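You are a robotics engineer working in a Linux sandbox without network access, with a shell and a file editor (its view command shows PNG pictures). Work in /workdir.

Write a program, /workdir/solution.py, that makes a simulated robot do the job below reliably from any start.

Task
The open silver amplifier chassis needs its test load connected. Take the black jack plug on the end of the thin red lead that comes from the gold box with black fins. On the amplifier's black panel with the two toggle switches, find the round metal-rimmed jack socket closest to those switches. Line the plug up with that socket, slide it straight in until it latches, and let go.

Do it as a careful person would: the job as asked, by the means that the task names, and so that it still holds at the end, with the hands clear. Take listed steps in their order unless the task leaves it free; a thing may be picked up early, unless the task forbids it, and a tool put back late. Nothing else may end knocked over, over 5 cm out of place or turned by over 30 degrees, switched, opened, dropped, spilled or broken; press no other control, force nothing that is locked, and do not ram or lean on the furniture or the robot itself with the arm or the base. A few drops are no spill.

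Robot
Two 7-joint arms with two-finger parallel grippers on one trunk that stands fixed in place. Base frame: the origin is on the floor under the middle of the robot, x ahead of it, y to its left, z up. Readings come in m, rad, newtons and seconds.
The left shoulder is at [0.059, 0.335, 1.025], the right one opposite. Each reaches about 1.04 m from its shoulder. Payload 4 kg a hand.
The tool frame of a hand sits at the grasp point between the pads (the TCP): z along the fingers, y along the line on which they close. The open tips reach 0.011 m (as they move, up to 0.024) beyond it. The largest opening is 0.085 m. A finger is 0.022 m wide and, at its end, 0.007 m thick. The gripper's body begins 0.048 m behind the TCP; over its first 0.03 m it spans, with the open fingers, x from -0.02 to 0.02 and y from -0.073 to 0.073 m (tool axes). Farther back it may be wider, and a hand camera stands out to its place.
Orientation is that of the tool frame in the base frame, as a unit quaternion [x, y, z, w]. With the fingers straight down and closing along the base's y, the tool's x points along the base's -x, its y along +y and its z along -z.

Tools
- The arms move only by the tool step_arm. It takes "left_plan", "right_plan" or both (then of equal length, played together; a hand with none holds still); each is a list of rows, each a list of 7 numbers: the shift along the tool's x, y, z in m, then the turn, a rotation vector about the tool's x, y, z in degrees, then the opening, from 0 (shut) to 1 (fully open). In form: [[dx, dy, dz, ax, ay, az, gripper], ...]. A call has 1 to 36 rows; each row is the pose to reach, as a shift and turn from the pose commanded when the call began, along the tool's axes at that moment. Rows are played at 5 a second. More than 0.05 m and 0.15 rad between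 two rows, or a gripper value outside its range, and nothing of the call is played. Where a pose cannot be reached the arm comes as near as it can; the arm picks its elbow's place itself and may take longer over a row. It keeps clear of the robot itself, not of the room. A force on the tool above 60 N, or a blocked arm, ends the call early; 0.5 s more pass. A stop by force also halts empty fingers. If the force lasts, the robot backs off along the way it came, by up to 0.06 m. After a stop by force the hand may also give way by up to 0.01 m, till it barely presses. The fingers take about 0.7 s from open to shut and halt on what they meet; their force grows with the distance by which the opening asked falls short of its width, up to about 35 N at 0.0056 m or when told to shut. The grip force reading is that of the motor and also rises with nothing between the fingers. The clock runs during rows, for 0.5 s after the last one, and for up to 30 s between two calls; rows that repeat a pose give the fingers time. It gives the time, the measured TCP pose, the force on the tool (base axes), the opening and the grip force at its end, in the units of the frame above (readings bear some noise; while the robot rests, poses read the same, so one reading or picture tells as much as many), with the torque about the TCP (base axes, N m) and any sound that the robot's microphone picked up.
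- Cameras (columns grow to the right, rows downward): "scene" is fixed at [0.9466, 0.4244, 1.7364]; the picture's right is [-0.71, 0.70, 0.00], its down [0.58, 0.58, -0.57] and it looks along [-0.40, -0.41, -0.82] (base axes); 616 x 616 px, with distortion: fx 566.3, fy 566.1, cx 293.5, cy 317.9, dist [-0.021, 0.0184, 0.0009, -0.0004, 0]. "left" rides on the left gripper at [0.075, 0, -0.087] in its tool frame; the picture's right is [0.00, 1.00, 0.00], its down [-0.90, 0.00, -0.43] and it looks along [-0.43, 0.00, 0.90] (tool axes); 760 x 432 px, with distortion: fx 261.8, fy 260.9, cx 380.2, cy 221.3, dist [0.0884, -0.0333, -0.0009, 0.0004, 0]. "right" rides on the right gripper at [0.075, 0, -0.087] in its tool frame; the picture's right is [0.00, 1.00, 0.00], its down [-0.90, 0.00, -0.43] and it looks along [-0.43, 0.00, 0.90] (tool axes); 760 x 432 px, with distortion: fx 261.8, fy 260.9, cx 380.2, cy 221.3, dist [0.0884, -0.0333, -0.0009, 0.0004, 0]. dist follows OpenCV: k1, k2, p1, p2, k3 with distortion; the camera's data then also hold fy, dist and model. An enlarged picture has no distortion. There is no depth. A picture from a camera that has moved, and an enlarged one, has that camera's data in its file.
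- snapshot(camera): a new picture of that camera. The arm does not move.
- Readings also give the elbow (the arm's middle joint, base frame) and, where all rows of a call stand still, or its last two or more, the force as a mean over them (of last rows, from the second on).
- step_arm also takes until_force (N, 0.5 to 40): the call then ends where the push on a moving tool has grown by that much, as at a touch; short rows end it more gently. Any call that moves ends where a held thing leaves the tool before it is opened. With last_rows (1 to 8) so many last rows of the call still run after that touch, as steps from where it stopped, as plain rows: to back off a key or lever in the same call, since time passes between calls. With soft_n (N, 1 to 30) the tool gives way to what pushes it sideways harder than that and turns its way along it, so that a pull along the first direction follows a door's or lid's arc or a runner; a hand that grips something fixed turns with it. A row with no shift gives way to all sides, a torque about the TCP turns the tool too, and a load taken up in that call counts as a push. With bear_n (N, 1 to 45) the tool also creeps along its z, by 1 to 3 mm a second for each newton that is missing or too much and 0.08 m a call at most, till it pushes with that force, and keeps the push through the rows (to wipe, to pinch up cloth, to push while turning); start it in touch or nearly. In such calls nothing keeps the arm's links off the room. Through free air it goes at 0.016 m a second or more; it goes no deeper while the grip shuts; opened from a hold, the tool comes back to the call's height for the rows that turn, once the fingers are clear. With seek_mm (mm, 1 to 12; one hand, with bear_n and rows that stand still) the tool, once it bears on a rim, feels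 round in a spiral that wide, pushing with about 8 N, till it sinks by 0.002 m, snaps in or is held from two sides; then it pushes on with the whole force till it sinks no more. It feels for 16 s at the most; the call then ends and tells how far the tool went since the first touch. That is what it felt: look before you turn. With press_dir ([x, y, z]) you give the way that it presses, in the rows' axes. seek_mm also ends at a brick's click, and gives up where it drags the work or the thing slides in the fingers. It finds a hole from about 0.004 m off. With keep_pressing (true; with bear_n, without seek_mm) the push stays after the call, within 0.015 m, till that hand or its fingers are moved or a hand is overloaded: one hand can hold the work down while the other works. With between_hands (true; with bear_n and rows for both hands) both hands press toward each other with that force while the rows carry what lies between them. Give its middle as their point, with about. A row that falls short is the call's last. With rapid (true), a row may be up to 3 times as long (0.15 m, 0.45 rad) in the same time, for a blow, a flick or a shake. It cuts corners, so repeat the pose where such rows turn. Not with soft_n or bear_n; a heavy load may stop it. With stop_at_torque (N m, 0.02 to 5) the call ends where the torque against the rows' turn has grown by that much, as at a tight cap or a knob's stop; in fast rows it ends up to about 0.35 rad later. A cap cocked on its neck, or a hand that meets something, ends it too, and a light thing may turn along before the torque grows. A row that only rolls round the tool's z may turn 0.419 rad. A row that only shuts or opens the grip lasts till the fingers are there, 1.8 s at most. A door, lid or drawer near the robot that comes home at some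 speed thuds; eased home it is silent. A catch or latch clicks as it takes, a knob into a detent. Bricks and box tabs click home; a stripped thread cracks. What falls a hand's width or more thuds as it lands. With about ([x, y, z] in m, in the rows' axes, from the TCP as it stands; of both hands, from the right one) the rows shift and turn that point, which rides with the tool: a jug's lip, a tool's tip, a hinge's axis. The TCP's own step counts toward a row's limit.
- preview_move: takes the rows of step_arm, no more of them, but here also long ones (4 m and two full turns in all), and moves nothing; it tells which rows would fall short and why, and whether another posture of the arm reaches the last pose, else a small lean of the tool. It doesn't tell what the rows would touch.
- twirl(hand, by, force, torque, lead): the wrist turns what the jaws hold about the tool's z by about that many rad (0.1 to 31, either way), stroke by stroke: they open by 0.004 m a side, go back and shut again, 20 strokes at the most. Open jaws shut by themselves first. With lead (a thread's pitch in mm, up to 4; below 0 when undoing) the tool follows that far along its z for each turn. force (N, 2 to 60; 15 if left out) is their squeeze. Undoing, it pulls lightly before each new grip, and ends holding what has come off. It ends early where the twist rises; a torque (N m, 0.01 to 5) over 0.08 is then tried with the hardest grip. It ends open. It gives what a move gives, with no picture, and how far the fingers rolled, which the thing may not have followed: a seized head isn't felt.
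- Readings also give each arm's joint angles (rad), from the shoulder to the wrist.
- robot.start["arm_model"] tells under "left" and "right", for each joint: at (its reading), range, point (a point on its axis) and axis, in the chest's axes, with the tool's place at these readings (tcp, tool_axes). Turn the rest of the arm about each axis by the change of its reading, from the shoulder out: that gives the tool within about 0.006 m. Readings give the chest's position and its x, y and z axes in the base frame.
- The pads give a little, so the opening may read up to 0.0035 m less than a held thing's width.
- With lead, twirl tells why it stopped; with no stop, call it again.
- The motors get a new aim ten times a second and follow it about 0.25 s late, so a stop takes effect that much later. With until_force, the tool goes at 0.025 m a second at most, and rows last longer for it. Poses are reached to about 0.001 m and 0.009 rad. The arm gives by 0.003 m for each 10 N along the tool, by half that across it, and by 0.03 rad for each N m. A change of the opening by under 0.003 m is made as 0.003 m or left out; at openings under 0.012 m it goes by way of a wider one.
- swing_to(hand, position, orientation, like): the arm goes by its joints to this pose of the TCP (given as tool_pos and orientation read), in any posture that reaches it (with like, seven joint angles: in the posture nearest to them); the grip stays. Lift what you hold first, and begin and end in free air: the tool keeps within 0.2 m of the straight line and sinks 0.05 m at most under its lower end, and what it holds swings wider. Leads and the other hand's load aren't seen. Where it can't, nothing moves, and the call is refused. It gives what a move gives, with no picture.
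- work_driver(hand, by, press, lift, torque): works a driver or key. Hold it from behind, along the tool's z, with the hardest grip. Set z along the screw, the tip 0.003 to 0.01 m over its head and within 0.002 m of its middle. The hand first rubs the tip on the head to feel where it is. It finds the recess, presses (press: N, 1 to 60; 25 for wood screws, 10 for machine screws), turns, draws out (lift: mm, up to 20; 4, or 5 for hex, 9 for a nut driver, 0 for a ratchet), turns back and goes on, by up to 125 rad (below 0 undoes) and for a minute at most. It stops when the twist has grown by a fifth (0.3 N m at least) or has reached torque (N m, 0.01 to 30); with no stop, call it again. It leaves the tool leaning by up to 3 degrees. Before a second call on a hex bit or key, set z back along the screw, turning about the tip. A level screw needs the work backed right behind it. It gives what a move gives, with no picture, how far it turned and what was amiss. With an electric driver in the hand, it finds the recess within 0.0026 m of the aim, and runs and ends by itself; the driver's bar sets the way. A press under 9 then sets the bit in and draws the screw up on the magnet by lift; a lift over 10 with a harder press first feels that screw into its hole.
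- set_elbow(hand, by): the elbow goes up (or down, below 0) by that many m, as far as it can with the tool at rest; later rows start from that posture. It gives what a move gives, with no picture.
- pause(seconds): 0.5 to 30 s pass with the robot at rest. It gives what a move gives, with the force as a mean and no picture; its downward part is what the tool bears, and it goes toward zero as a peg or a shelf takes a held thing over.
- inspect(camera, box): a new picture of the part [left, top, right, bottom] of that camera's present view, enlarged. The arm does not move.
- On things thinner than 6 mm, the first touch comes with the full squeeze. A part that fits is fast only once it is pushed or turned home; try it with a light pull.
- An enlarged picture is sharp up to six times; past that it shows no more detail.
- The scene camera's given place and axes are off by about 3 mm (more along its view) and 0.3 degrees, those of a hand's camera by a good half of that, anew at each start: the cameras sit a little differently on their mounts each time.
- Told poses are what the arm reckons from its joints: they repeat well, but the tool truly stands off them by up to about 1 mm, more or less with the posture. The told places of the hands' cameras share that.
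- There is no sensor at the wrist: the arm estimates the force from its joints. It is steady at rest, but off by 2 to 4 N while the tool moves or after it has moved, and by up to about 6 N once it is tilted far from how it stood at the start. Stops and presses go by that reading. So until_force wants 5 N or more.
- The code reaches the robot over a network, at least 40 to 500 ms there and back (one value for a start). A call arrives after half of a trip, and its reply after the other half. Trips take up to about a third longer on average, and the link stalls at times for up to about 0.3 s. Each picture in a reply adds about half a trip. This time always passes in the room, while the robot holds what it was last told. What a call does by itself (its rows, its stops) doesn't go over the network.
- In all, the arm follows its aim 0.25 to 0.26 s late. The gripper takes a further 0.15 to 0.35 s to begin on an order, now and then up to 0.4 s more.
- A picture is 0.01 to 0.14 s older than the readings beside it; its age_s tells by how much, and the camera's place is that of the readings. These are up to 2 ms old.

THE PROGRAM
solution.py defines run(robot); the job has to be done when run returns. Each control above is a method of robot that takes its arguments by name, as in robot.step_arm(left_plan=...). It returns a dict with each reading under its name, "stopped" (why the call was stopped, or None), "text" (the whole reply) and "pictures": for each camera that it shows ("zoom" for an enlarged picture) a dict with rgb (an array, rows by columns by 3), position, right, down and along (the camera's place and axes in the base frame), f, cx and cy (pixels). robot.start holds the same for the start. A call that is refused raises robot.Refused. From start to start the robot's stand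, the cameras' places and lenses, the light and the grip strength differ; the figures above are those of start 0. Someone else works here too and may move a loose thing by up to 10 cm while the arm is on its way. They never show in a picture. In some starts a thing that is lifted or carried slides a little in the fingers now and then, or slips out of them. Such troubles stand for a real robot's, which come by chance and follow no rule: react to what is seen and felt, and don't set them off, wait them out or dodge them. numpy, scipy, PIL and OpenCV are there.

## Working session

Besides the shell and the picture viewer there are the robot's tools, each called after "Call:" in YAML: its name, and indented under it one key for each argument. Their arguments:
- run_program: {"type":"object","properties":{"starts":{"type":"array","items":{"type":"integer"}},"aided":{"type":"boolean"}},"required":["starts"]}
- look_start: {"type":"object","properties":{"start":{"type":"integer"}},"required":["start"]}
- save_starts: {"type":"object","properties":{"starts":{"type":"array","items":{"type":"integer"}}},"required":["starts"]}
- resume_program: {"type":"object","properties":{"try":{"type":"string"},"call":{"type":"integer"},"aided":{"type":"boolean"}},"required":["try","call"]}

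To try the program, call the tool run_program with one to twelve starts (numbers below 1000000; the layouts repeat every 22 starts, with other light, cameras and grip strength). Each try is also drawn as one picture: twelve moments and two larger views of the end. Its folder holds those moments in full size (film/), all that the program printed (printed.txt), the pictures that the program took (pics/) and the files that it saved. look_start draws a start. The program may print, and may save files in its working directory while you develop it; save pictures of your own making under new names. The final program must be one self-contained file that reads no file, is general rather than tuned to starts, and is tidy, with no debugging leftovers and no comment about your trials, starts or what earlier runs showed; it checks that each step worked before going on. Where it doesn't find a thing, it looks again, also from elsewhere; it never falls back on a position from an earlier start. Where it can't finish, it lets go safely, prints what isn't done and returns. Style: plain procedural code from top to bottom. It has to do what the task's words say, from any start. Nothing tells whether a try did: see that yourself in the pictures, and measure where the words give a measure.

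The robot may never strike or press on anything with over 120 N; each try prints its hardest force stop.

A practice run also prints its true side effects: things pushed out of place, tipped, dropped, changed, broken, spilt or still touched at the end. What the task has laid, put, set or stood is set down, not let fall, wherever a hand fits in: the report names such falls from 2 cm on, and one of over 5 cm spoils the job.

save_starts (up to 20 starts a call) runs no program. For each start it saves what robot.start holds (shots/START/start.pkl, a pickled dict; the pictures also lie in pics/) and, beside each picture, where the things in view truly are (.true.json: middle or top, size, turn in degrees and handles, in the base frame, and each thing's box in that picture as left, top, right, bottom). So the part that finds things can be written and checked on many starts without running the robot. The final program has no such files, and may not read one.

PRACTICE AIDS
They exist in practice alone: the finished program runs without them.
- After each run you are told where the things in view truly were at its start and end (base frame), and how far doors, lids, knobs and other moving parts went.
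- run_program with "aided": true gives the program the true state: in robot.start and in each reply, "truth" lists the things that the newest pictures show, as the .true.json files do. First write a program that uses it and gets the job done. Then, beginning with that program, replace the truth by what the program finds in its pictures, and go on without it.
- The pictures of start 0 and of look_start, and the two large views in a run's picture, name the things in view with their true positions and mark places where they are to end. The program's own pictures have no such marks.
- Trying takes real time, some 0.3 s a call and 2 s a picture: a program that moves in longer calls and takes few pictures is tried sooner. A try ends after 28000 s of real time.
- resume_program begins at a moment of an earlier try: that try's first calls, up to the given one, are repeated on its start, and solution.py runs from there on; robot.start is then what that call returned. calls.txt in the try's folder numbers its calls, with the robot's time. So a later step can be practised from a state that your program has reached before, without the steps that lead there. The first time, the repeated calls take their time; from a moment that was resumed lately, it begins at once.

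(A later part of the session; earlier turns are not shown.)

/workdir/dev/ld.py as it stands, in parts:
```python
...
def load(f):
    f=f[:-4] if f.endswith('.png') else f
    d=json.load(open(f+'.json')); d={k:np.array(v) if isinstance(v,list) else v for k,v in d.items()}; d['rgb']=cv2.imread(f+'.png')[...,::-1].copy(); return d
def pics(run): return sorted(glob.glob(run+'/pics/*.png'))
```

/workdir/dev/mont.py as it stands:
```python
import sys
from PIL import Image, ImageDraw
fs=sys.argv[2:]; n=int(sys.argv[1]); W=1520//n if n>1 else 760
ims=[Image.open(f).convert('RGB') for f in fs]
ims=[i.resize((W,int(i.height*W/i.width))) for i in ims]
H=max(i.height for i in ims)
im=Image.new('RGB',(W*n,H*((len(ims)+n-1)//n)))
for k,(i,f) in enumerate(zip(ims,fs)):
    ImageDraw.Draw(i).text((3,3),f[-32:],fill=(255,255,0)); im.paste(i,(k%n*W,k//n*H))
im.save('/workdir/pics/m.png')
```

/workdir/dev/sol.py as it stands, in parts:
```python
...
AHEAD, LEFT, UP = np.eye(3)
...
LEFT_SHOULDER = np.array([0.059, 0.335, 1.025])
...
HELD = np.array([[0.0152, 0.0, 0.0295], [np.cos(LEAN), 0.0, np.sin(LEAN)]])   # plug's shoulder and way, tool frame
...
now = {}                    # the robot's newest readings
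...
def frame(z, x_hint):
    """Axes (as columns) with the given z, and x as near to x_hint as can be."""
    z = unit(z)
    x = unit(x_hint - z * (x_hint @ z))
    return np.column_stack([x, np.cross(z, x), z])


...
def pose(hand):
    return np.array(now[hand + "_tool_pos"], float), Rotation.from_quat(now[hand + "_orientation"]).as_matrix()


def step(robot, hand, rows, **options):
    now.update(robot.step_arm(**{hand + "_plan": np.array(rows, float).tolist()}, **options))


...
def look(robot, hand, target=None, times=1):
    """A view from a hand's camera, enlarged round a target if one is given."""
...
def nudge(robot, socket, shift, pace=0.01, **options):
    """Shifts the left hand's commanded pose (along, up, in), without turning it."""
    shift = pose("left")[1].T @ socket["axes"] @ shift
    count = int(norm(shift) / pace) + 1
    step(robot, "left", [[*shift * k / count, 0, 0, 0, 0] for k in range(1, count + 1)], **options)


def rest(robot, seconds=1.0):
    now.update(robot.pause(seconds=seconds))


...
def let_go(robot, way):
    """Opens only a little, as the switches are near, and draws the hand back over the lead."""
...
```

Call:
run_program:
  starts: [1,10,11,12,13,14,15,16]

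```text
start 1: the program ran to its end; ended at 187 s after 159 calls; force stops 0; side effects: none; picture: runs/019_start1/film.png
truly, at the start (base frame, m): speaker plug middle [0.628, 0.33, 0.752], turned -177.0 degrees; internal speaker jack middle [0.714, -0.374, 0.896], turned -91.0 degrees; fuse cap middle [0.694, -0.25, 0.896], turned -91.0 degrees; amplifier power switch middle [0.689, -0.307, 0.886], turned to -18.0 degrees (shut -18.0, open 18.0); amplifier standby switch middle [0.688, -0.334, 0.892], turned to 18.0 degrees (shut -18.0, open 18.0)
truly, at the end (base frame, m): speaker plug middle [0.695, -0.373, 0.896], turned -91.0 degrees; internal speaker jack middle [0.716, -0.374, 0.896], turned -92.0 degrees; fuse cap middle [0.696, -0.25, 0.896], turned -92.0 degrees; amplifier power switch middle [0.691, -0.307, 0.886], turned to -18.0 degrees (shut -18.0, open 18.0); amplifier standby switch middle [0.69, -0.334, 0.892], turned to 17.4 degrees (shut -18.0, open 18.0); power valve middle [0.736, -0.283, 0.831], turned -92.0 degrees; valve shield middle [0.734, -0.367, 0.836], turned -92.0 degrees; power valve middle [0.738, -0.213, 0.831], turned -92.0 degrees; amplifier chassis middle [0.788, -0.381, 0.858], turned -92.0 degrees; valve shield middle [0.732, -0.458, 0.836], turned -92.0 degrees; valve shield middle [0.733, -0.413, 0.836], turned -92.0 degrees; valve shield middle [0.729, -0.544, 0.836], turned -92.0 degrees; rectifier valve middle [0.74, -0.147, 0.833], turned -92.0 degrees; valve shield middle [0.728, -0.59, 0.836], turned -92.0 degrees; valve shield middle [0.727, -0.636, 0.836], turned -92.0 degrees; bass knob middle [0.884, -0.314, 0.89], turned to -50.0 degrees (shut -140.0, open 140.0)
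truly, parts that move: amplifier power switch turns from -18 (shut) to 18 (open) degrees: -18 at the start, -18 to -18 on the way, -18 at the end; amplifier standby switch turns from -18 (shut) to 18 (open) degrees: 18 at the start, 17.4 to 18 on the way, 17.4 at the end; reverb knob turns from -140 (shut) to 140 (open) degrees: -50 at the start, -50 to -50 on the way, -50 at the end; bass knob turns from -140 (shut) to 140 (open) degrees: -50 at the start, -50 to -50 on the way, -50 at the end; right power valve retainer turns from 0 (shut) to 14 (open) degrees: -0 at the start, -0 to -0 on the way, -0 at the end; left power valve retainer turns from 0 (shut) to 14 (open) degrees: -0 at the start, -0 to -0 on the way, -0 at the end; rectifier retainer turns from 0 (shut) to 14 (open) degrees: -0 at the start, -0 to -0 on the way, -0 at the end
socket [ 0.7    -0.3757  0.8959] -1.65
grip [0.627 0.307 0.772] 0.0133 25.9
held [12.2  1.4 32.1] [-0.2 -0.3  0.3]
held [12.8  1.3 32.3] [-0.2 -0.1  0.4]
slide [0. 0.] [-0.6  0.4  0.8]
slide [0.6 0. ] [-0.1 -0.5  0.9]
slide [-0.3  0.5] [-0.9 -0.2  1. ]
slide [-0.3 -0.5] [-0.5 -0.9  1.1]
held [12.4  1.7 31.6] [ 0.9  0.3 -1.8]
held [12.5  1.5 31.7] [ 1.   0.6 -1.9]
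slide [0. 0.] [ 0.  -0.3 11.5]
push 23 True [-21.59, 2.17, -1.91]
spring [ 0.1 -0.1 -0. ]
seated [0.1 0.1 3.3] 0.98

start 10: the program ran to its end; ended at 186 s after 172 calls; force stops 0; side effects: none; picture: runs/019_start10/film.png
truly, at the start (base frame, m): speaker plug middle [0.628, 0.33, 0.752], turned -177.0 degrees; internal speaker jack middle [0.714, -0.374, 0.896], turned -91.0 degrees; fuse cap middle [0.694, -0.25, 0.896], turned -91.0 degrees; amplifier power switch middle [0.689, -0.307, 0.886], turned to -18.0 degrees (shut -18.0, open 18.0); amplifier standby switch middle [0.688, -0.334, 0.892], turned to 18.0 degrees (shut -18.0, open 18.0)
truly, at the end (base frame, m): speaker plug middle [0.694, -0.373, 0.896], turned -91.0 degrees; internal speaker jack middle [0.715, -0.374, 0.896], turned -91.0 degrees; fuse cap middle [0.696, -0.25, 0.896], turned -91.0 degrees; amplifier power switch middle [0.69, -0.307, 0.886], turned to -18.0 degrees (shut -18.0, open 18.0); amplifier standby switch middle [0.689, -0.334, 0.892], turned to 17.5 degrees (shut -18.0, open 18.0); power valve middle [0.736, -0.283, 0.831], turned -91.0 degrees; valve shield middle [0.733, -0.368, 0.836], turned -91.0 degrees; power valve middle [0.737, -0.213, 0.831], turned -91.0 degrees; amplifier chassis middle [0.788, -0.381, 0.858], turned -91.0 degrees; valve shield middle [0.731, -0.458, 0.836], turned -91.0 degrees; valve shield middle [0.729, -0.544, 0.836], turned -91.0 degrees; valve shield middle [0.732, -0.413, 0.836], turned -91.0 degrees; valve shield middle [0.728, -0.591, 0.836], turned -91.0 degrees; rectifier valve middle [0.739, -0.147, 0.833], turned -91.0 degrees; valve shield middle [0.727, -0.636, 0.836], turned -91.0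 degrees; bass knob middle [0.883, -0.315, 0.89], turned to -50.0 degrees (shut -140.0, open 140.0)
truly, parts that move: amplifier power switch turns from -18 (shut) to 18 (open) degrees: -18 at the start, -18 to -18 on the way, -18 at the end; amplifier standby switch turns from -18 (shut) to 18 (open) degrees: 18 at the start, 17.5 to 18 on the way, 17.5 at the end; reverb knob turns from -140 (shut) to 140 (open) degrees: -50 at the start, -50 to -50 on the way, -50 at the end; bass knob turns from -140 (shut) to 140 (open) degrees: -50 at the start, -50 to -50 on the way, -50 at the end; treble knob turns from -140 (shut) to 140 (open) degrees: -50 at the start, -50 to -50 on the way, -50 at the end; right power valve retainer turns from 0 (shut) to 14 (open) degrees: -0 at the start, -0 to -0 on the way, -0 at the end; left power valve retainer turns from 0 (shut) to 14 (open) degrees: -0 at the start, -0 to -0 on the way, -0 at the end; rectifier retainer turns from 0 (shut) to 14 (open) degrees: -0 at the start, -0 to -0 on the way, -0 at the end
socket [ 0.6994 -0.3734  0.8951] -1.09
grip [0.628 0.308 0.771] 0.0132 39.2
held [13.3  0.  29.9] [ 0.1 -0.1 -0.1]
held [13.1  0.  29.7] [ 0.2  0.1 -0.3]
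slide [0. 0.] [-1.  -0.7  2.1]
slide [0.6 0. ] [ 0.1 -0.3  2.3]
slide [-0.3  0.5] [-1.3 -0.4  2.1]
slide [-0.3 -0.5] [-0.9 -0.8  2.4]
held [13.4  0.4 28.2] [ 1.9  0.4 -4. ]
held [13.3  0.6 28.2] [ 1.9  0.3 -4. ]
slide [0. 0.] [-1.2 -1.2  1.8]
slide [-0.6 -0. ] [-0.4 -0.1 11.5]
push 20 True [-19.22, 2.84, -0.76]
spring [ 0.   0.1 -0.1]
seated [-0.1 -0.1  3.1] 1.04

start 11: the program ran to its end; ended at 124 s after 98 calls; force stops 0; side effects: none; picture: runs/019_start11/film.png
truly, at the start (base frame, m): speaker plug middle [0.628, 0.38, 0.752], turned -177.0 degrees; internal speaker jack middle [0.714, -0.324, 0.896], turned -91.0 degrees
truly, at the end (base frame, m): speaker plug middle [0.681, -0.322, 0.896], turned -90.0 degrees; internal speaker jack middle [0.715, -0.323, 0.896], turned -91.0 degrees; amplifier standby switch middle [0.689, -0.283, 0.892], turned to 18.0 degrees (shut -18.0, open 18.0); amplifier power switch middle [0.69, -0.256, 0.886], turned to -18.0 degrees (shut -18.0, open 18.0); fuse cap middle [0.695, -0.199, 0.896], turned -91.0 degrees; driver valve middle [0.733, -0.316, 0.843], turned -91.0 degrees; power valve middle [0.735, -0.232, 0.831], turned -91.0 degrees; valve shield middle [0.733, -0.316, 0.836], turned -91.0 degrees; valve shield middle [0.73, -0.407, 0.836], turned -91.0 degrees; amplifier chassis middle [0.787, -0.33, 0.858], turned -91.0 degrees; valve shield middle [0.732, -0.362, 0.836], turned -91.0 degrees; power valve middle [0.737, -0.162, 0.831], turned -91.0 degrees; valve shield middle [0.727, -0.539, 0.836], turned -91.0 degrees; valve shield middle [0.726, -0.585, 0.836], turned -91.0 degrees; rectifier valve middle [0.738, -0.096, 0.833], turned -91.0 degrees; bass knob middle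 [0.883, -0.263, 0.89], turned to -50.0 degrees (shut -140.0, open 140.0)
truly, parts that move: amplifier standby switch turns from -18 (shut) to 18 (open) degrees: 18 at the start, 18 to 18 on the way, 18 at the end; amplifier power switch turns from -18 (shut) to 18 (open) degrees: -18 at the start, -18 to -18 on the way, -18 at the end; bass knob turns from -140 (shut) to 140 (open) degrees: -50 at the start, -50 to -50 on the way, -50 at the end; reverb knob turns from -140 (shut) to 140 (open) degrees: -50 at the start, -50 to -50 on the way, -50 at the end; treble knob turns from -140 (shut) to 140 (open) degrees: -50 at the start, -50 to -50 on the way, -50 at the end; right power valve retainer turns from 0 (shut) to 14 (open) degrees: -0 at the start, -0 to -0 on the way, -0 at the end; left power valve retainer turns from 0 (shut) to 14 (open) degrees: -0 at the start, -0 to -0 on the way, -0 at the end; rectifier retainer turns from 0 (shut) to 14 (open) degrees: -0 at the start, -0 to -0 on the way, -0 at the end
socket [ 0.7024 -0.3242  0.8943] -1.63
grip [0.629 0.358 0.772] 0.0132 21.8
held [13.9 -0.6 29.5] [ 3.9 -0.1 -9.2]
held [15.1 -0.3 29.5] [ 3.9  0.  -9.3]
slide [0. 0.] [-0.8  0.8  0.4]
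slide [0.6 0. ] [ 0.2  0.3 11. ]
push 26 False [-8.99, -14.65, 5.53]
spring [-1.8 -1.1  1.4]
seated [ -0.1  -0.1 -11.8] 1.3

start 12: the program ran to its end; ended at 100 s after 82 calls; force stops 0; side effects: none; picture: runs/019_start12/film.png
truly, at the start (base frame, m): speaker plug middle [0.628, 0.33, 0.752], turned -177.0 degrees; internal speaker jack middle [0.714, -0.374, 0.896], turned -91.0 degrees
truly, at the end (base frame, m): speaker plug middle [0.694, -0.373, 0.896], turned -91.0 degrees; internal speaker jack middle [0.715, -0.374, 0.896], turned -91.0 degrees; amplifier standby switch middle [0.689, -0.334, 0.892], turned to 18.0 degrees (shut -18.0, open 18.0); amplifier power switch middle [0.69, -0.307, 0.886], turned to -18.0 degrees (shut -18.0, open 18.0); fuse cap middle [0.696, -0.25, 0.896], turned -91.0 degrees; power valve middle [0.735, -0.283, 0.831], turned -91.0 degrees; valve shield middle [0.733, -0.368, 0.836], turned -91.0 degrees; power valve middle [0.737, -0.213, 0.831], turned -91.0 degrees; amplifier chassis middle [0.788, -0.381, 0.858], turned -91.0 degrees; valve shield middle [0.731, -0.458, 0.836], turned -91.0 degrees; valve shield middle [0.729, -0.544, 0.836], turned -91.0 degrees; valve shield middle [0.732, -0.413, 0.836], turned -91.0 degrees; valve shield middle [0.728, -0.591, 0.836], turned -91.0 degrees; rectifier valve middle [0.739, -0.147, 0.833], turned -91.0 degrees; valve shield middle [0.726, -0.636, 0.836], turned -91.0 degrees; bass knob middle [0.883, -0.315, 0.89], turned to -50.0 degrees (shut -140.0, open 140.0)
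truly, parts that move: amplifier power switch turns from -18 (shut) to 18 (open) degrees: -18 at the start, -18 to -18 on the way, -18 at the end; amplifier standby switch turns from -18 (shut) to 18 (open) degrees: 18 at the start, 18 to 18 on the way, 18 at the end; reverb knob turns from -140 (shut) to 140 (open) degrees: -50 at the start, -50 to -50 on the way, -50 at the end; bass knob turns from -140 (shut) to 140 (open) degrees: -50 at the start, -50 to -50 on the way, -50 at the end; treble knob turns from -140 (shut) to 140 (open) degrees: -50 at the start, -50 to -50 on the way, -50 at the end; right power valve retainer turns from 0 (shut) to 14 (open) degrees: -0 at the start, -0 to -0 on the way, -0 at the end; left power valve retainer turns from 0 (shut) to 14 (open) degrees: -0 at the start, -0 to -0 on the way, -0 at the end; rectifier retainer turns from 0 (shut) to 14 (open) degrees: -0 at the start, -0 to -0 on the way, -0 at the end
socket [ 0.7014 -0.3731  0.8959] -1.77
grip [0.627 0.308 0.772] 0.0131 34.1
held [14.  -1.  29.8] [ 0.8  0.1 -1.5]
held [14.5 -1.1 29.7] [ 0.7  0.3 -1.3]
slide [0. 0.] [-0.1 -0.3 11.4]
push 20 True [-18.51, 0.23, 0.25]
spring [ 0.  -0.1 -0.1]
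seated [-0. -0.  3.] 1.04

start 13: the program ran to its end; ended at 115 s after 96 calls; force stops 0; side effects: none; picture: runs/019_start13/film.png
truly, at the start (base frame, m): speaker plug middle [0.628, 0.38, 0.752], turned -177.0 degrees; internal speaker jack middle [0.714, -0.324, 0.896], turned -91.0 degrees; fuse cap middle [0.694, -0.2, 0.896], turned -91.0 degrees; amplifier power switch middle [0.689, -0.257, 0.886], turned to -18.0 degrees (shut -18.0, open 18.0); amplifier standby switch middle [0.688, -0.284, 0.892], turned to 18.0 degrees (shut -18.0, open 18.0); speaker lead middle [0.674, 0.235, 0.748]; power valve middle [0.736, -0.163, 0.831], turned -91.0 degrees; rectifier valve middle [0.737, -0.097, 0.833], turned -91.0 degrees; power valve middle [0.734, -0.233, 0.831], turned -91.0 degrees
truly, at the end (base frame, m): speaker plug middle [0.694, -0.323, 0.896], turned -90.0 degrees; internal speaker jack middle [0.715, -0.324, 0.896], turned -91.0 degrees; amplifier standby switch middle [0.69, -0.284, 0.892], turned to 18.0 degrees (shut -18.0, open 18.0); amplifier power switch middle [0.69, -0.257, 0.886], turned to -18.0 degrees (shut -18.0, open 18.0); fuse cap middle [0.696, -0.2, 0.896], turned -91.0 degrees; power valve middle [0.736, -0.233, 0.831], turned -91.0 degrees; valve shield middle [0.734, -0.317, 0.836], turned -91.0 degrees; valve shield middle [0.731, -0.408, 0.836], turned -91.0 degrees; amplifier chassis middle [0.788, -0.331, 0.858], turned -91.0 degrees; valve shield middle [0.729, -0.494, 0.836], turned -91.0 degrees; valve shield middle [0.732, -0.363, 0.836], turned -91.0 degrees; power valve middle [0.738, -0.163, 0.831], turned -91.0 degrees; valve shield middle [0.728, -0.541, 0.836],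 turned -91.0 degrees; valve shield middle [0.727, -0.586, 0.836], turned -91.0 degrees; rectifier valve middle [0.739, -0.097, 0.833], turned -91.0 degrees; bass knob middle [0.884, -0.265, 0.89], turned to -50.0 degrees (shut -140.0, open 140.0)
truly, parts that move: amplifier power switch turns from -18 (shut) to 18 (open) degrees: -18 at the start, -18 to -18 on the way, -18 at the end; amplifier standby switch turns from -18 (shut) to 18 (open) degrees: 18 at the start, 18 to 18 on the way, 18 at the end; bass knob turns from -140 (shut) to 140 (open) degrees: -50 at the start, -50 to -50 on the way, -50 at the end; reverb knob turns from -140 (shut) to 140 (open) degrees: -50 at the start, -50 to -50 on the way, -50 at the end; treble knob turns from -140 (shut) to 140 (open) degrees: -50 at the start, -50 to -50 on the way, -50 at the end; right power valve retainer turns from 0 (shut) to 14 (open) degrees: -0 at the start, -0 to -0 on the way, -0 at the end; left power valve retainer turns from 0 (shut) to 14 (open) degrees: -0 at the start, -0 to -0 on the way, -0 at the end; rectifier retainer turns from 0 (shut) to 14 (open) degrees: -0 at the start, -0 to -0 on the way, -0 at the end
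socket [ 0.6999 -0.3257  0.8934] -1.48
grip [0.628 0.357 0.772] 0.0133 44.5
held [11.5  0.2 31.9] [ 0.  -0.1 -0.1]
held [11.8  0.3 32.2] [-0.1 -0.3  0.2]
slide [0. 0.] [ 0.4 -0.   0.6]
slide [0.6 0. ] [ 0.4 -0.3 10.7]
push 20 True [-18.83, 3.88, 2.3]
spring [ 0.  -0.1 -0. ]
seated [0.2 0.2 3.1] 1.06

start 14: the program ran to its end; ended at 115 s after 82 calls; force stops 0; side effects: none; picture: runs/019_start14/film.png
truly, at the start (base frame, m): speaker plug middle [0.628, 0.33, 0.752], turned -177.0 degrees; internal speaker jack middle [0.714, -0.374, 0.896], turned -91.0 degrees; speaker lead middle [0.674, 0.185, 0.748]
truly, at the end (base frame, m): speaker plug middle [0.694, -0.373, 0.896], turned -91.0 degrees; internal speaker jack middle [0.715, -0.374, 0.896], turned -91.0 degrees; amplifier power switch middle [0.69, -0.307, 0.886], turned to -18.0 degrees (shut -18.0, open 18.0); fuse cap middle [0.695, -0.25, 0.896], turned -91.0 degrees; amplifier standby switch middle [0.689, -0.334, 0.892], turned to 18.0 degrees (shut -18.0, open 18.0); power valve middle [0.735, -0.283, 0.831], turned -91.0 degrees; valve shield middle [0.733, -0.367, 0.836], turned -91.0 degrees; power valve middle [0.737, -0.213, 0.831], turned -91.0 degrees; amplifier chassis middle [0.787, -0.381, 0.858], turned -91.0 degrees; valve shield middle [0.731, -0.458, 0.836], turned -91.0 degrees; valve shield middle [0.732, -0.413, 0.836], turned -91.0 degrees; valve shield middle [0.729, -0.544, 0.836], turned -91.0 degrees; rectifier valve middle [0.739, -0.147, 0.833], turned -91.0 degrees; valve shield middle [0.727, -0.59, 0.836], turned -91.0 degrees; valve shield middle [0.726, -0.636, 0.836], turned -91.0 degrees; bass knob middle [0.883, -0.314,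 0.89], turned to -50.0 degrees (shut -140.0, open 140.0)
truly, parts that move: amplifier power switch turns from -18 (shut) to 18 (open) degrees: -18 at the start, -18 to -18 on the way, -18 at the end; amplifier standby switch turns from -18 (shut) to 18 (open) degrees: 18 at the start, 18 to 18 on the way, 18 at the end; reverb knob turns from -140 (shut) to 140 (open) degrees: -50 at the start, -50 to -50 on the way, -50 at the end; bass knob turns from -140 (shut) to 140 (open) degrees: -50 at the start, -50 to -50 on the way, -50 at the end; treble knob turns from -140 (shut) to 140 (open) degrees: -50 at the start, -50 to -50 on the way, -50 at the end; right power valve retainer turns from 0 (shut) to 14 (open) degrees: -0 at the start, -0 to -0 on the way, -0 at the end; left power valve retainer turns from 0 (shut) to 14 (open) degrees: -0 at the start, -0 to -0 on the way, -0 at the end; rectifier retainer turns from 0 (shut) to 14 (open) degrees: -0 at the start, -0 to -0 on the way, -0 at the end
socket [ 0.701  -0.3722  0.898 ] -0.8
grip [0.63  0.308 0.772] 0.0132 34.7
held [15.9 -0.1 28.8] [-0.4  0.   0.7]
held [15.7 -0.2 28.8] [-0.2  0.3  0.5]
slide [0. 0.] [-0.3 -0.5 12.1]
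push 20 True [-13.44, -2.2, -0.06]
spring [ 0.   0.1 -0. ]
seated [-0. -0.  3.] 1.0

start 15: the program ran to its end; ended at 110 s after 82 calls; force stops 0; side effects: none; picture: runs/019_start15/film.png
truly, at the start (base frame, m): speaker plug middle [0.628, 0.38, 0.752], turned -177.0 degrees; internal speaker jack middle [0.714, -0.324, 0.896], turned -91.0 degrees
truly, at the end (base frame, m): speaker plug middle [0.694, -0.323, 0.896], turned -91.0 degrees; internal speaker jack middle [0.715, -0.324, 0.896], turned -91.0 degrees; amplifier standby switch middle [0.689, -0.284, 0.892], turned to 18.0 degrees (shut -18.0, open 18.0); amplifier power switch middle [0.69, -0.257, 0.886], turned to -18.0 degrees (shut -18.0, open 18.0); fuse cap middle [0.696, -0.2, 0.896], turned -91.0 degrees; power valve middle [0.736, -0.233, 0.831], turned -91.0 degrees; valve shield middle [0.733, -0.318, 0.836], turned -91.0 degrees; valve shield middle [0.731, -0.408, 0.836], turned -91.0 degrees; amplifier chassis middle [0.788, -0.331, 0.858], turned -91.0 degrees; valve shield middle [0.729, -0.494, 0.836], turned -91.0 degrees; valve shield middle [0.732, -0.363, 0.836], turned -91.0 degrees; power valve middle [0.737, -0.163, 0.831], turned -91.0 degrees; valve shield middle [0.728, -0.541, 0.836], turned -91.0 degrees; valve shield middle [0.726, -0.586, 0.836], turned -91.0 degrees; rectifier valve middle [0.739, -0.097, 0.833], turned -91.0 degrees; bass knob middle [0.883, -0.265, 0.89], turned to -50.0 degrees (shut -140.0, open 140.0)
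truly, parts that move: amplifier standby switch turns from -18 (shut) to 18 (open) degrees: 18 at the start, 18 to 18 on the way, 18 at the end; amplifier power switch turns from -18 (shut) to 18 (open) degrees: -18 at the start, -18 to -18 on the way, -18 at the end; bass knob turns from -140 (shut) to 140 (open) degrees: -50 at the start, -50 to -50 on the way, -50 at the end; reverb knob turns from -140 (shut) to 140 (open) degrees: -50 at the start, -50 to -50 on the way, -50 at the end; treble knob turns from -140 (shut) to 140 (open) degrees: -50 at the start, -50 to -50 on the way, -50 at the end; right power valve retainer turns from 0 (shut) to 14 (open) degrees: -0 at the start, -0 to -0 on the way, -0 at the end; left power valve retainer turns from 0 (shut) to 14 (open) degrees: -0 at the start, -0 to -0 on the way, -0 at the end; rectifier retainer turns from 0 (shut) to 14 (open) degrees: -0 at the start, -0 to -0 on the way, -0 at the end
socket [ 0.7007 -0.3265  0.8968] -1.1
grip [0.627 0.359 0.772] 0.0131 36.5
held [13.2  3.3 30.1] [-0.2 -0.6  0.4]
held [13.   3.4 30.3] [-0.2 -0.4  0.3]
slide [0. 0.] [ 0.  -0.4 11.3]
push 20 True [-18.14, 2.26, 1.7]
spring [-0.1 -0.1 -0. ]
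seated [-0.2 -0.1  2.9] 1.05

start 16: the program ran to its end; ended at 198 s after 158 calls; force stops 0; side effects: none; picture: runs/019_start16/film.png
truly, at the start (base frame, m): speaker plug middle [0.628, 0.33, 0.752], turned -177.0 degrees; internal speaker jack middle [0.714, -0.374, 0.896], turned -91.0 degrees; fuse cap middle [0.694, -0.25, 0.896], turned -91.0 degrees; amplifier power switch middle [0.689, -0.307, 0.886], turned to -18.0 degrees (shut -18.0, open 18.0); amplifier standby switch middle [0.688, -0.334, 0.892], turned to 18.0 degrees (shut -18.0, open 18.0); power valve middle [0.736, -0.213, 0.831], turned -91.0 degrees; rectifier valve middle [0.737, -0.147, 0.833], turned -91.0 degrees
truly, at the end (base frame, m): speaker plug middle [0.695, -0.373, 0.896], turned -91.0 degrees; internal speaker jack middle [0.716, -0.374, 0.896], turned -91.0 degrees; fuse cap middle [0.696, -0.25, 0.896], turned -91.0 degrees; amplifier power switch middle [0.69, -0.307, 0.886], turned to -18.0 degrees (shut -18.0, open 18.0); amplifier standby switch middle [0.69, -0.334, 0.892], turned to 17.4 degrees (shut -18.0, open 18.0); power valve middle [0.736, -0.283, 0.831], turned -91.0 degrees; valve shield middle [0.734, -0.367, 0.836], turned -91.0 degrees; power valve middle [0.738, -0.213, 0.831], turned -91.0 degrees; amplifier chassis middle [0.788, -0.381, 0.858], turned -91.0 degrees; valve shield middle [0.731, -0.458, 0.836], turned -91.0 degrees; valve shield middle [0.733, -0.413, 0.836], turned -91.0 degrees; rectifier valve middle [0.739, -0.147, 0.833], turned -91.0 degrees; valve shield middle [0.728, -0.59, 0.836], turned -91.0 degrees; valve shield middle [0.727, -0.636, 0.836], turned -91.0 degrees; bass knob middle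 [0.884, -0.315, 0.89], turned to -50.0 degrees (shut -140.0, open 140.0); reverb knob middle [0.886, -0.215, 0.89], turned to -50.0 degrees (shut -140.0, open 140.0)
truly, parts that move: amplifier power switch turns from -18 (shut) to 18 (open) degrees: -18 at the start, -18 to -18 on the way, -18 at the end; amplifier standby switch turns from -18 (shut) to 18 (open) degrees: 18 at the start, 17.4 to 18 on the way, 17.4 at the end; reverb knob turns from -140 (shut) to 140 (open) degrees: -50 at the start, -50 to -50 on the way, -50 at the end; bass knob turns from -140 (shut) to 140 (open) degrees: -50 at the start, -50 to -50 on the way, -50 at the end; right power valve retainer turns from 0 (shut) to 14 (open) degrees: -0 at the start, -0 to -0 on the way, -0 at the end; left power valve retainer turns from 0 (shut) to 14 (open) degrees: -0 at the start, -0 to -0 on the way, -0 at the end; rectifier retainer turns from 0 (shut) to 14 (open) degrees: -0 at the start, -0 to -0 on the way, -0 at the end
socket [ 0.7019 -0.3748  0.8957] -1.43
grip [0.63  0.308 0.772] 0.0131 38.3
held [15.1  0.3 28.3] [ 3.8 -0.3 -8.9]
held [15.4  0.3 28.1] [ 3.9 -0.2 -9.1]
slide [0. 0.] [-1.1 -0.4  0. ]
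slide [0.6 0. ] [-0.2 -0.5  0.2]
slide [-0.3  0.5] [-0.8 -0.   0.1]
slide [-0.3 -0.5] [-0.8 -1.1  0.1]
held [15.   0.1 29.7] [ 2.4 -0.3 -5.1]
held [15.3  0.4 29.9] [ 2.3 -0.3 -4.9]
slide [0. 0.] [-0.2 -0.1 11.2]
push 20 True [-18.51, -0.24, -0.19]
spring [ 0.1 -0.2 -0.1]
seated [0.1 0.1 3.3] 1.05
```

```bash
cd /workdir; tail -16 runs/019_start11/calls.txt | tr '\n' ';'; cat > dev/eD.py <<'E'

def run(robot):
    now.update(robot.start)
    A = frame(np.array([1, -0.0284, 0]), LEFT)
    socket = {"axes": A}
    pivot = HELD[0] - 0.017 * HELD[1]
    def place(): p, R = pose("left"); return (p + R @ pivot) @ A
    p0 = place(); R0 = pose("left")[1]
    for k in range(30):
        e = place() - p0
        nudge(robot, socket, [*(-1.0 * e[:2]), 0.002])
        F = np.array(now["left_ft_force"]) @ A
        print(np.round((place() - p0) * 1000, 1), np.round(F), np.round(np.degrees(Rotation.from_matrix(R0.T @ pose("left")[1]).as_rotvec()), 1), 'heard' in now['text'])
        if 'heard' in now['text'] or F[2] < -26: break
    step(robot, "left", np.zeros((12, 7)), soft_n=1); rest(robot)
    print(np.round((place() - p0) * 1000, 1), now["left_mean force"])
    let_go(robot, A[:, 2])
E
cat dev/sol.py dev/eD.py > solution.py
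```

```text
83 103.4 s pause;84 104.5 s step_arm;85 105.7 s pause;86 106.7 s step_arm;87 107.9 s pause;88 111.8 s step_arm;89 113.3 s step_arm;90 114.2 s step_arm;91 115.0 s step_arm;92 115.9 s step_arm;93 118.1 s step_arm;94 119.5 s step_arm;95 121.2 s step_arm;96 123.1 s step_arm;97 123.3 s snapshot;98 123.6 s inspect;
```

Call:
resume_program:
  try: "019_start11"
  call: 88

```text
start 11: the program ran to its end; ended at 149 s after 35 calls; force stops 0; side effects: none; picture: runs/020_start11/film.png
truly, at the start (base frame, m): speaker plug middle [0.628, 0.38, 0.752], turned -177.0 degrees; internal speaker jack middle [0.714, -0.324, 0.896], turned -91.0 degrees
truly, at the end (base frame, m): speaker plug middle [0.694, -0.323, 0.896], turned -92.0 degrees; internal speaker jack middle [0.718, -0.324, 0.896], turned -92.0 degrees; amplifier standby switch middle [0.692, -0.283, 0.892], turned to 18.0 degrees (shut -18.0, open 18.0); amplifier power switch middle [0.693, -0.256, 0.886], turned to -18.0 degrees (shut -18.0, open 18.0); fuse cap middle [0.698, -0.2, 0.896], turned -92.0 degrees; power valve middle [0.738, -0.233, 0.831], turned -92.0 degrees; valve shield middle [0.736, -0.317, 0.836], turned -92.0 degrees; amplifier chassis middle [0.79, -0.331, 0.858], turned -92.0 degrees; valve shield middle [0.733, -0.408, 0.836], turned -92.0 degrees; valve shield middle [0.73, -0.494, 0.836], turned -92.0 degrees; power valve middle [0.74, -0.163, 0.831], turned -92.0 degrees; valve shield middle [0.734, -0.363, 0.836], turned -92.0 degrees; valve shield middle [0.729, -0.54, 0.836], turned -92.0 degrees; valve shield middle [0.728, -0.585, 0.836], turned -92.0 degrees; rectifier valve middle [0.742, -0.096, 0.833], turned -92.0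 degrees; bass knob middle [0.886, -0.265, 0.89], turned to -50.0 degrees (shut -140.0, open 140.0)
truly, parts that move: amplifier standby switch turns from -18 (shut) to 18 (open) degrees: 18 at the start, 18 to 18 on the way, 18 at the end; amplifier power switch turns from -18 (shut) to 18 (open) degrees: -18 at the start, -18 to -18 on the way, -18 at the end; bass knob turns from -140 (shut) to 140 (open) degrees: -50 at the start, -50 to -50 on the way, -50 at the end; reverb knob turns from -140 (shut) to 140 (open) degrees: -50 at the start, -50 to -50 on the way, -50 at the end; treble knob turns from -140 (shut) to 140 (open) degrees: -50 at the start, -50 to -50 on the way, -50 at the end
[-0.1  0.1  0.4] [ 4.  2. -6.] [ 0.1 -0.1 -0. ] False
[0.1 0.2 1.4] [ 3.  3. -7.] [ 0.1 -0.2 -0. ] False
[0.  0.1 4. ] [ 3.  2. -6.] [ 0.1 -0.1 -0. ] False
[-0.1  0.1  5.1] [ 2.  3. -6.] [ 0.1 -0.1 -0. ] False
[0.3 0.2 6.6] [ 1.  2. -4.] [-0.  -0.1  0.1] False
[-0.2 -0.2  7.2] [ 2.  4. -7.] [-0.   0.1  0. ] False
[-0.2 -0.2  7.3] [ 2.  4. -7.] [-0.   0.1  0. ] False
[-0.1 -0.2  7.7] [ 2.  4. -8.] [-0.1  0.  -0. ] False
[-0.1 -0.1  7.6] [ 1.  4. -9.] [-0.3 -0.1  0. ] False
[-0.  -0.1  8.1] [  2.   4. -10.] [-0.4 -0.1  0. ] False
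[-0.  -0.1  8.1] [  1.   4. -10.] [-0.4 -0.1  0. ] False
[-0.3 -0.1  8.6] [  3.   4. -12.] [-0.4 -0.1  0. ] False
[-0.2 -0.1  8.8] [  2.   4. -14.] [-0.6 -0.2  0.2] False
[ 0.2 -0.5  9.5] [  2.   4. -16.] [-0.8 -0.3  0.3] False
[ 0.2 -0.5  9.7] [  2.   4. -15.] [-0.8 -0.3  0.3] False
[-0.  -0.6  9.9] [  3.   4. -16.] [-0.7 -0.1  0.4] False
[ 0.1 -0.6 10. ] [  2.   4. -16.] [-0.6 -0.2  0.3] False
[-0.  -0.4 10.5] [  2.   3. -18.] [-0.9 -0.3  0.3] False
[-0.  -0.4 10.6] [  2.   3. -18.] [-0.9 -0.3  0.3] False
[ 0.2 -0.4 10.9] [  3.   3. -20.] [-1.  -0.3  0.4] False
[ 0.2 -0.3 11.1] [  1.   3. -19.] [-1.1 -0.4  0.4] False
[ 0.2 -0.2 14. ] [ -0.   1. -17.] [-1.1  0.1  0.3] False
[ 0.3 -0.2 14.2] [ -0.   0. -16.] [-1.1  0.1  0.3] False
[ 0.2 -0.4 14.9] [  0.   1. -17.] [-1.3  0.1  0.3] False
[ 0.4 -0.2 16.9] [ -1.   2. -16.] [-2.   0.2  0.3] False
[ 0.4 -0.2 17. ] [ -1.   1. -16.] [-2.   0.2  0.5] False
[ 0.4 -0.2 18.5] [ -0.   2. -16.] [-1.9  0.2  0.4] False
[ 0.4 -0.  19. ] [  1.   2. -17.] [-2.   0.2  0.3] False
[ 0.4 -0.1 19.2] [  0.   2. -17.] [-2.   0.2  0.3] False
[ 0.5 -0.2 19.7] [  0.   3. -18.] [-2.   0.4  0.3] False
[ 0.7 -0.1 20.5] [-16.18, 0.0, 2.48]
spring [ 0.1 -0.1 -0. ]
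```

```bash
cd /workdir; cat > dev/eD.py <<'E'

def run(robot):
    now.update(robot.start)
    A = frame(np.array([1, -0.0284, 0]), LEFT)
    socket = {"axes": A}
    pivot = HELD[0] - 0.017 * HELD[1]
    def place(): p, R = pose("left"); return (p + R @ pivot) @ A
    p0 = place(); R0 = pose("left")[1]
    def show(): print(now['clock'], np.round((place() - p0) * 1000, 1), np.round(np.array(now["left_ft_force"]) @ A), np.round(np.degrees(Rotation.from_matrix(R0.T @ pose("left")[1]).as_rotvec()), 1), 'heard' in now['text'], now['stopped'])
    step(robot, "left", np.zeros((12, 7)), bear_n=16, soft_n=2, press_dir=(pose("left")[1].T @ A[:, 2]).tolist()); show()
    step(robot, "left", np.zeros((12, 7)), soft_n=1); show()
    for k in range(12):
        R = pose("left")[1]
        shift = R.T @ A @ [*(-1.5 * (place() - p0)[:2]), 0]
        step(robot, "left", [[*shift, 0, 0, 0, 0]] * 3, bear_n=min(12 + 2 * k, 22), press_dir=(R.T @ A[:, 2]).tolist()); show()
        if 'heard' in now['text']: break
    step(robot, "left", np.zeros((12, 7)), soft_n=1); show()
    let_go(robot, A[:, 2])
E
cat dev/sol.py dev/eD.py > solution.py
```

```text
(no output)
```

Call:
resume_program:
  try: "019_start11"
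  call: 88

```text
start 11: the program ran to its end; ended at 134 s after 18 calls; force stops 0; side effects: none; picture: runs/021_start11/film.png
truly, at the start (base frame, m): speaker plug middle [0.628, 0.38, 0.752], turned -177.0 degrees; internal speaker jack middle [0.714, -0.324, 0.896], turned -91.0 degrees
truly, at the end (base frame, m): speaker plug middle [0.681, -0.322, 0.896], turned -89.0 degrees; internal speaker jack middle [0.715, -0.323, 0.896], turned -92.0 degrees; amplifier standby switch middle [0.689, -0.283, 0.892], turned to 18.0 degrees (shut -18.0, open 18.0); amplifier power switch middle [0.69, -0.256, 0.886], turned to -18.0 degrees (shut -18.0, open 18.0); fuse cap middle [0.695, -0.199, 0.896], turned -92.0 degrees; driver valve middle [0.733, -0.316, 0.843], turned -92.0 degrees; power valve middle [0.735, -0.232, 0.831], turned -92.0 degrees; valve shield middle [0.733, -0.316, 0.836], turned -92.0 degrees; valve shield middle [0.731, -0.407, 0.836], turned -92.0 degrees; amplifier chassis middle [0.787, -0.33, 0.858], turned -92.0 degrees; valve shield middle [0.732, -0.362, 0.836], turned -92.0 degrees; preamp valve middle [0.727, -0.539, 0.844], turned -92.0 degrees; power valve middle [0.737, -0.162, 0.831], turned -92.0 degrees; valve shield middle [0.727, -0.539, 0.836], turned -92.0 degrees; valve shield middle [0.726, -0.585, 0.836], turned -92.0 degrees; rectifier valve middle [0.739, -0.096, 0.833], turned -92.0 degrees
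truly, parts that move: amplifier standby switch turns from -18 (shut) to 18 (open) degrees: 18 at the start, 18 to 18 on the way, 18 at the end; amplifier power switch turns from -18 (shut) to 18 (open) degrees: -18 at the start, -18 to -18 on the way, -18 at the end; treble knob turns from -140 (shut) to 140 (open) degrees: -50 at the start, -50 to -50 on the way, -50 at the end; bass knob turns from -140 (shut) to 140 (open) degrees: -50 at the start, -50 to -50 on the way, -50 at the end
113.4 [0.5 0.1 6.5] [ 2.  1. -5.] [0.2 0.1 0.2] False None
115.7 [1.2 1.  8.6] [ 1.  2. -3.] [ 0.2  0.4 -0.1] False None
116.5 [0.8 0.1 8.7] [ 2.  4. -2.] [ 0.1  0.4 -0. ] False None
117.4 [0.7 0.  8.7] [ 2.  5. -2.] [ 0.1  0.4 -0. ] False None
118.3 [0.7 0.  8.8] [ 3.  5. -4.] [ 0.1  0.4 -0. ] False None
119.2 [ 0.7 -0.1  8.8] [ 2.  5. -4.] [-0.   0.3  0.1] False None
120.0 [ 0.7 -0.2  8.9] [ 1.  6. -4.] [-0.2  0.2  0.1] False None
120.9 [ 0.7 -0.2  8.9] [ 2.  6. -5.] [-0.2  0.2  0.1] False None
121.8 [ 0.8 -0.2  8.9] [ 0.  7. -5.] [-0.2  0.1  0.2] False None
122.6 [ 0.9 -0.2  8.9] [ 0.  7. -5.] [-0.2  0.1  0.2] False None
123.5 [ 0.9 -0.1  8.9] [ 1.  6. -7.] [-0.4 -0.1  0.3] False None
124.4 [ 0.9 -0.2  9. ] [-0.  7. -7.] [-0.4 -0.1  0.3] False None
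125.2 [ 0.9 -0.1  9.1] [-2.  7. -6.] [-0.5 -0.1  0.4] False None
126.2 [ 1.  -0.1  9.1] [-2.  7. -6.] [-0.6 -0.1  0.5] False None
128.5 [ 2.   0.4 11.6] [ 1.  5. -4.] [-0.4  0.2 -0.3] False None
spring [-0.4  0.2  0.6]
```

```bash
cd /workdir; tail -10 runs/019_start10/calls.txt | tr '\n' ';'; python3 - <<'E'
import sys; sys.path.insert(0,'dev')
from sol import *; from ld import *
for r in ('019_start11','019_start10','019_start12','019_start1','019_start16'):
    f=[f for f in pics('runs/'+r) if 'left' in f][-1]; d=load(f)
    x=-d['down']*0.903-d['along']*0.43; z=-d['down']*0.43+d['along']*0.903
    p=d['position']-0.075*x+0.088*z+[0.056,0,0]
    print(r,'lean',round(np.degrees(np.arcsin(z[0])),1),'roll',round(np.degrees(np.arctan2(-z[1],-z[2])),1),'wrist',round(norm(p-0.31*z-LEFT_SHOULDER),3))
E
cat > dev/eC.py <<'E'

def run(robot):
    now.update(robot.start)
    print(now["left_joint angles"], now["left_ft_force"], now["left_tool_pos"])
    look(robot, "left", np.array([0.68, -0.345, 0.9]), 2.5)
    look(robot, "right", np.array([0.68, -0.345, 0.9]), 5)
    step(robot, "left", np.zeros((12, 7)), soft_n=1)
    print(now["left_joint angles"], now["left_ft_force"], now["left_tool_pos"])
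    look(robot, "left", np.array([0.68, -0.345, 0.9]), 2.5)
    step(robot, "left", [[0, 0, 0, 0, 0, 0, 0.21]])
    look(robot, "left", np.array([0.68, -0.345, 0.9]), 2.5)
E
cat dev/sol.py dev/eC.py > solution.py
```

```text
163 166.2 s pause;164 170.0 s step_arm;165 173.0 s step_arm;166 176.0 s step_arm;167 179.0 s step_arm;168 181.1 s step_arm;169 183.5 s step_arm;170 185.4 s step_arm;171 185.5 s snapshot;172 185.7 s inspect;019_start11 lean 17.1 roll 27.5 wrist 0.749
019_start10 lean 22.9 roll 37.5 wrist 0.726
019_start12 lean 25.2 roll 37.6 wrist 0.719
019_start1 lean 25.2 roll 38.3 wrist 0.716
019_start16 lean 21.3 roll 38.5 wrist 0.728
```

Call:
resume_program:
  try: "019_start10"
  call: 166

```text
start 10: the program ran to its end; ended at 182 s after 10 calls; force stops 0; side effects: none; picture: runs/022_start10/film.png
truly, at the start (base frame, m): speaker plug middle [0.628, 0.33, 0.752], turned -177.0 degrees; internal speaker jack middle [0.714, -0.374, 0.896], turned -91.0 degrees; fuse cap middle [0.694, -0.25, 0.896], turned -91.0 degrees; amplifier power switch middle [0.689, -0.307, 0.886], turned to -18.0 degrees (shut -18.0, open 18.0); amplifier standby switch middle [0.688, -0.334, 0.892], turned to 18.0 degrees (shut -18.0, open 18.0)
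truly, at the end (base frame, m): speaker plug middle [0.695, -0.374, 0.896], turned -91.0 degrees; internal speaker jack middle [0.716, -0.374, 0.896], turned -91.0 degrees; amplifier standby switch middle [0.69, -0.334, 0.892], turned to 18.0 degrees (shut -18.0, open 18.0); amplifier power switch middle [0.69, -0.307, 0.886], turned to -18.0 degrees (shut -18.0, open 18.0); driver valve middle [0.734, -0.368, 0.843], turned -91.0 degrees; valve shield middle [0.734, -0.368, 0.836], turned -91.0 degrees; valve shield middle [0.732, -0.413, 0.836], turned -91.0 degrees; fuse cap middle [0.696, -0.25, 0.896], turned -91.0 degrees; amplifier chassis middle [0.788, -0.381, 0.858], turned -91.0 degrees; power valve middle [0.736, -0.283, 0.831], turned -91.0 degrees; valve shield middle [0.731, -0.458, 0.836], turned -91.0 degrees; power valve middle [0.738, -0.213, 0.831], turned -91.0 degrees; valve shield middle [0.729, -0.544, 0.836], turned -91.0 degrees; treble knob middle [0.881, -0.415, 0.89], turned to -50.0 degrees (shut -140.0, open 140.0); bass knob middle [0.884, -0.315, 0.89], turned to -50.0 degrees (shut -140.0, open 140.0); fibreboard middle [0.804, -0.456, 0.753], turned -91.0 degrees
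truly, parts that move: amplifier power switch turns from -18 (shut) to 18 (open) degrees: -18 at the start, -18 to -18 on the way, -18 at the end; amplifier standby switch turns from -18 (shut) to 18 (open) degrees: 18 at the start, 18 to 18 on the way, 18 at the end; reverb knob turns from -140 (shut) to 140 (open) degrees: -50 at the start, -50 to -50 on the way, -50 at the end; bass knob turns from -140 (shut) to 140 (open) degrees: -50 at the start, -50 to -50 on the way, -50 at the end; treble knob turns from -140 (shut) to 140 (open) degrees: -50 at the start, -50 to -50 on the way, -50 at the end; volume knob turns from -140 (shut) to 140 (open) degrees: -140 at the start, -140 to -140 on the way, -140 at the end
[0.759, 1.396, -0.771, 0.086, 0.578, 0.976, -0.86] [-19.9, 3.3, -0.6] [0.6758, -0.3598, 0.9112]
[0.761, 1.398, -0.77, 0.084, 0.578, 0.976, -0.86] [-18.5, 2.3, -0.9] [0.6764, -0.3599, 0.9112]
```

```bash
cd /workdir; python3 dev/mont.py 2 $(ls runs/022_start10/pics/*zoom.png | tail -4)
```

```text
(no output)
```

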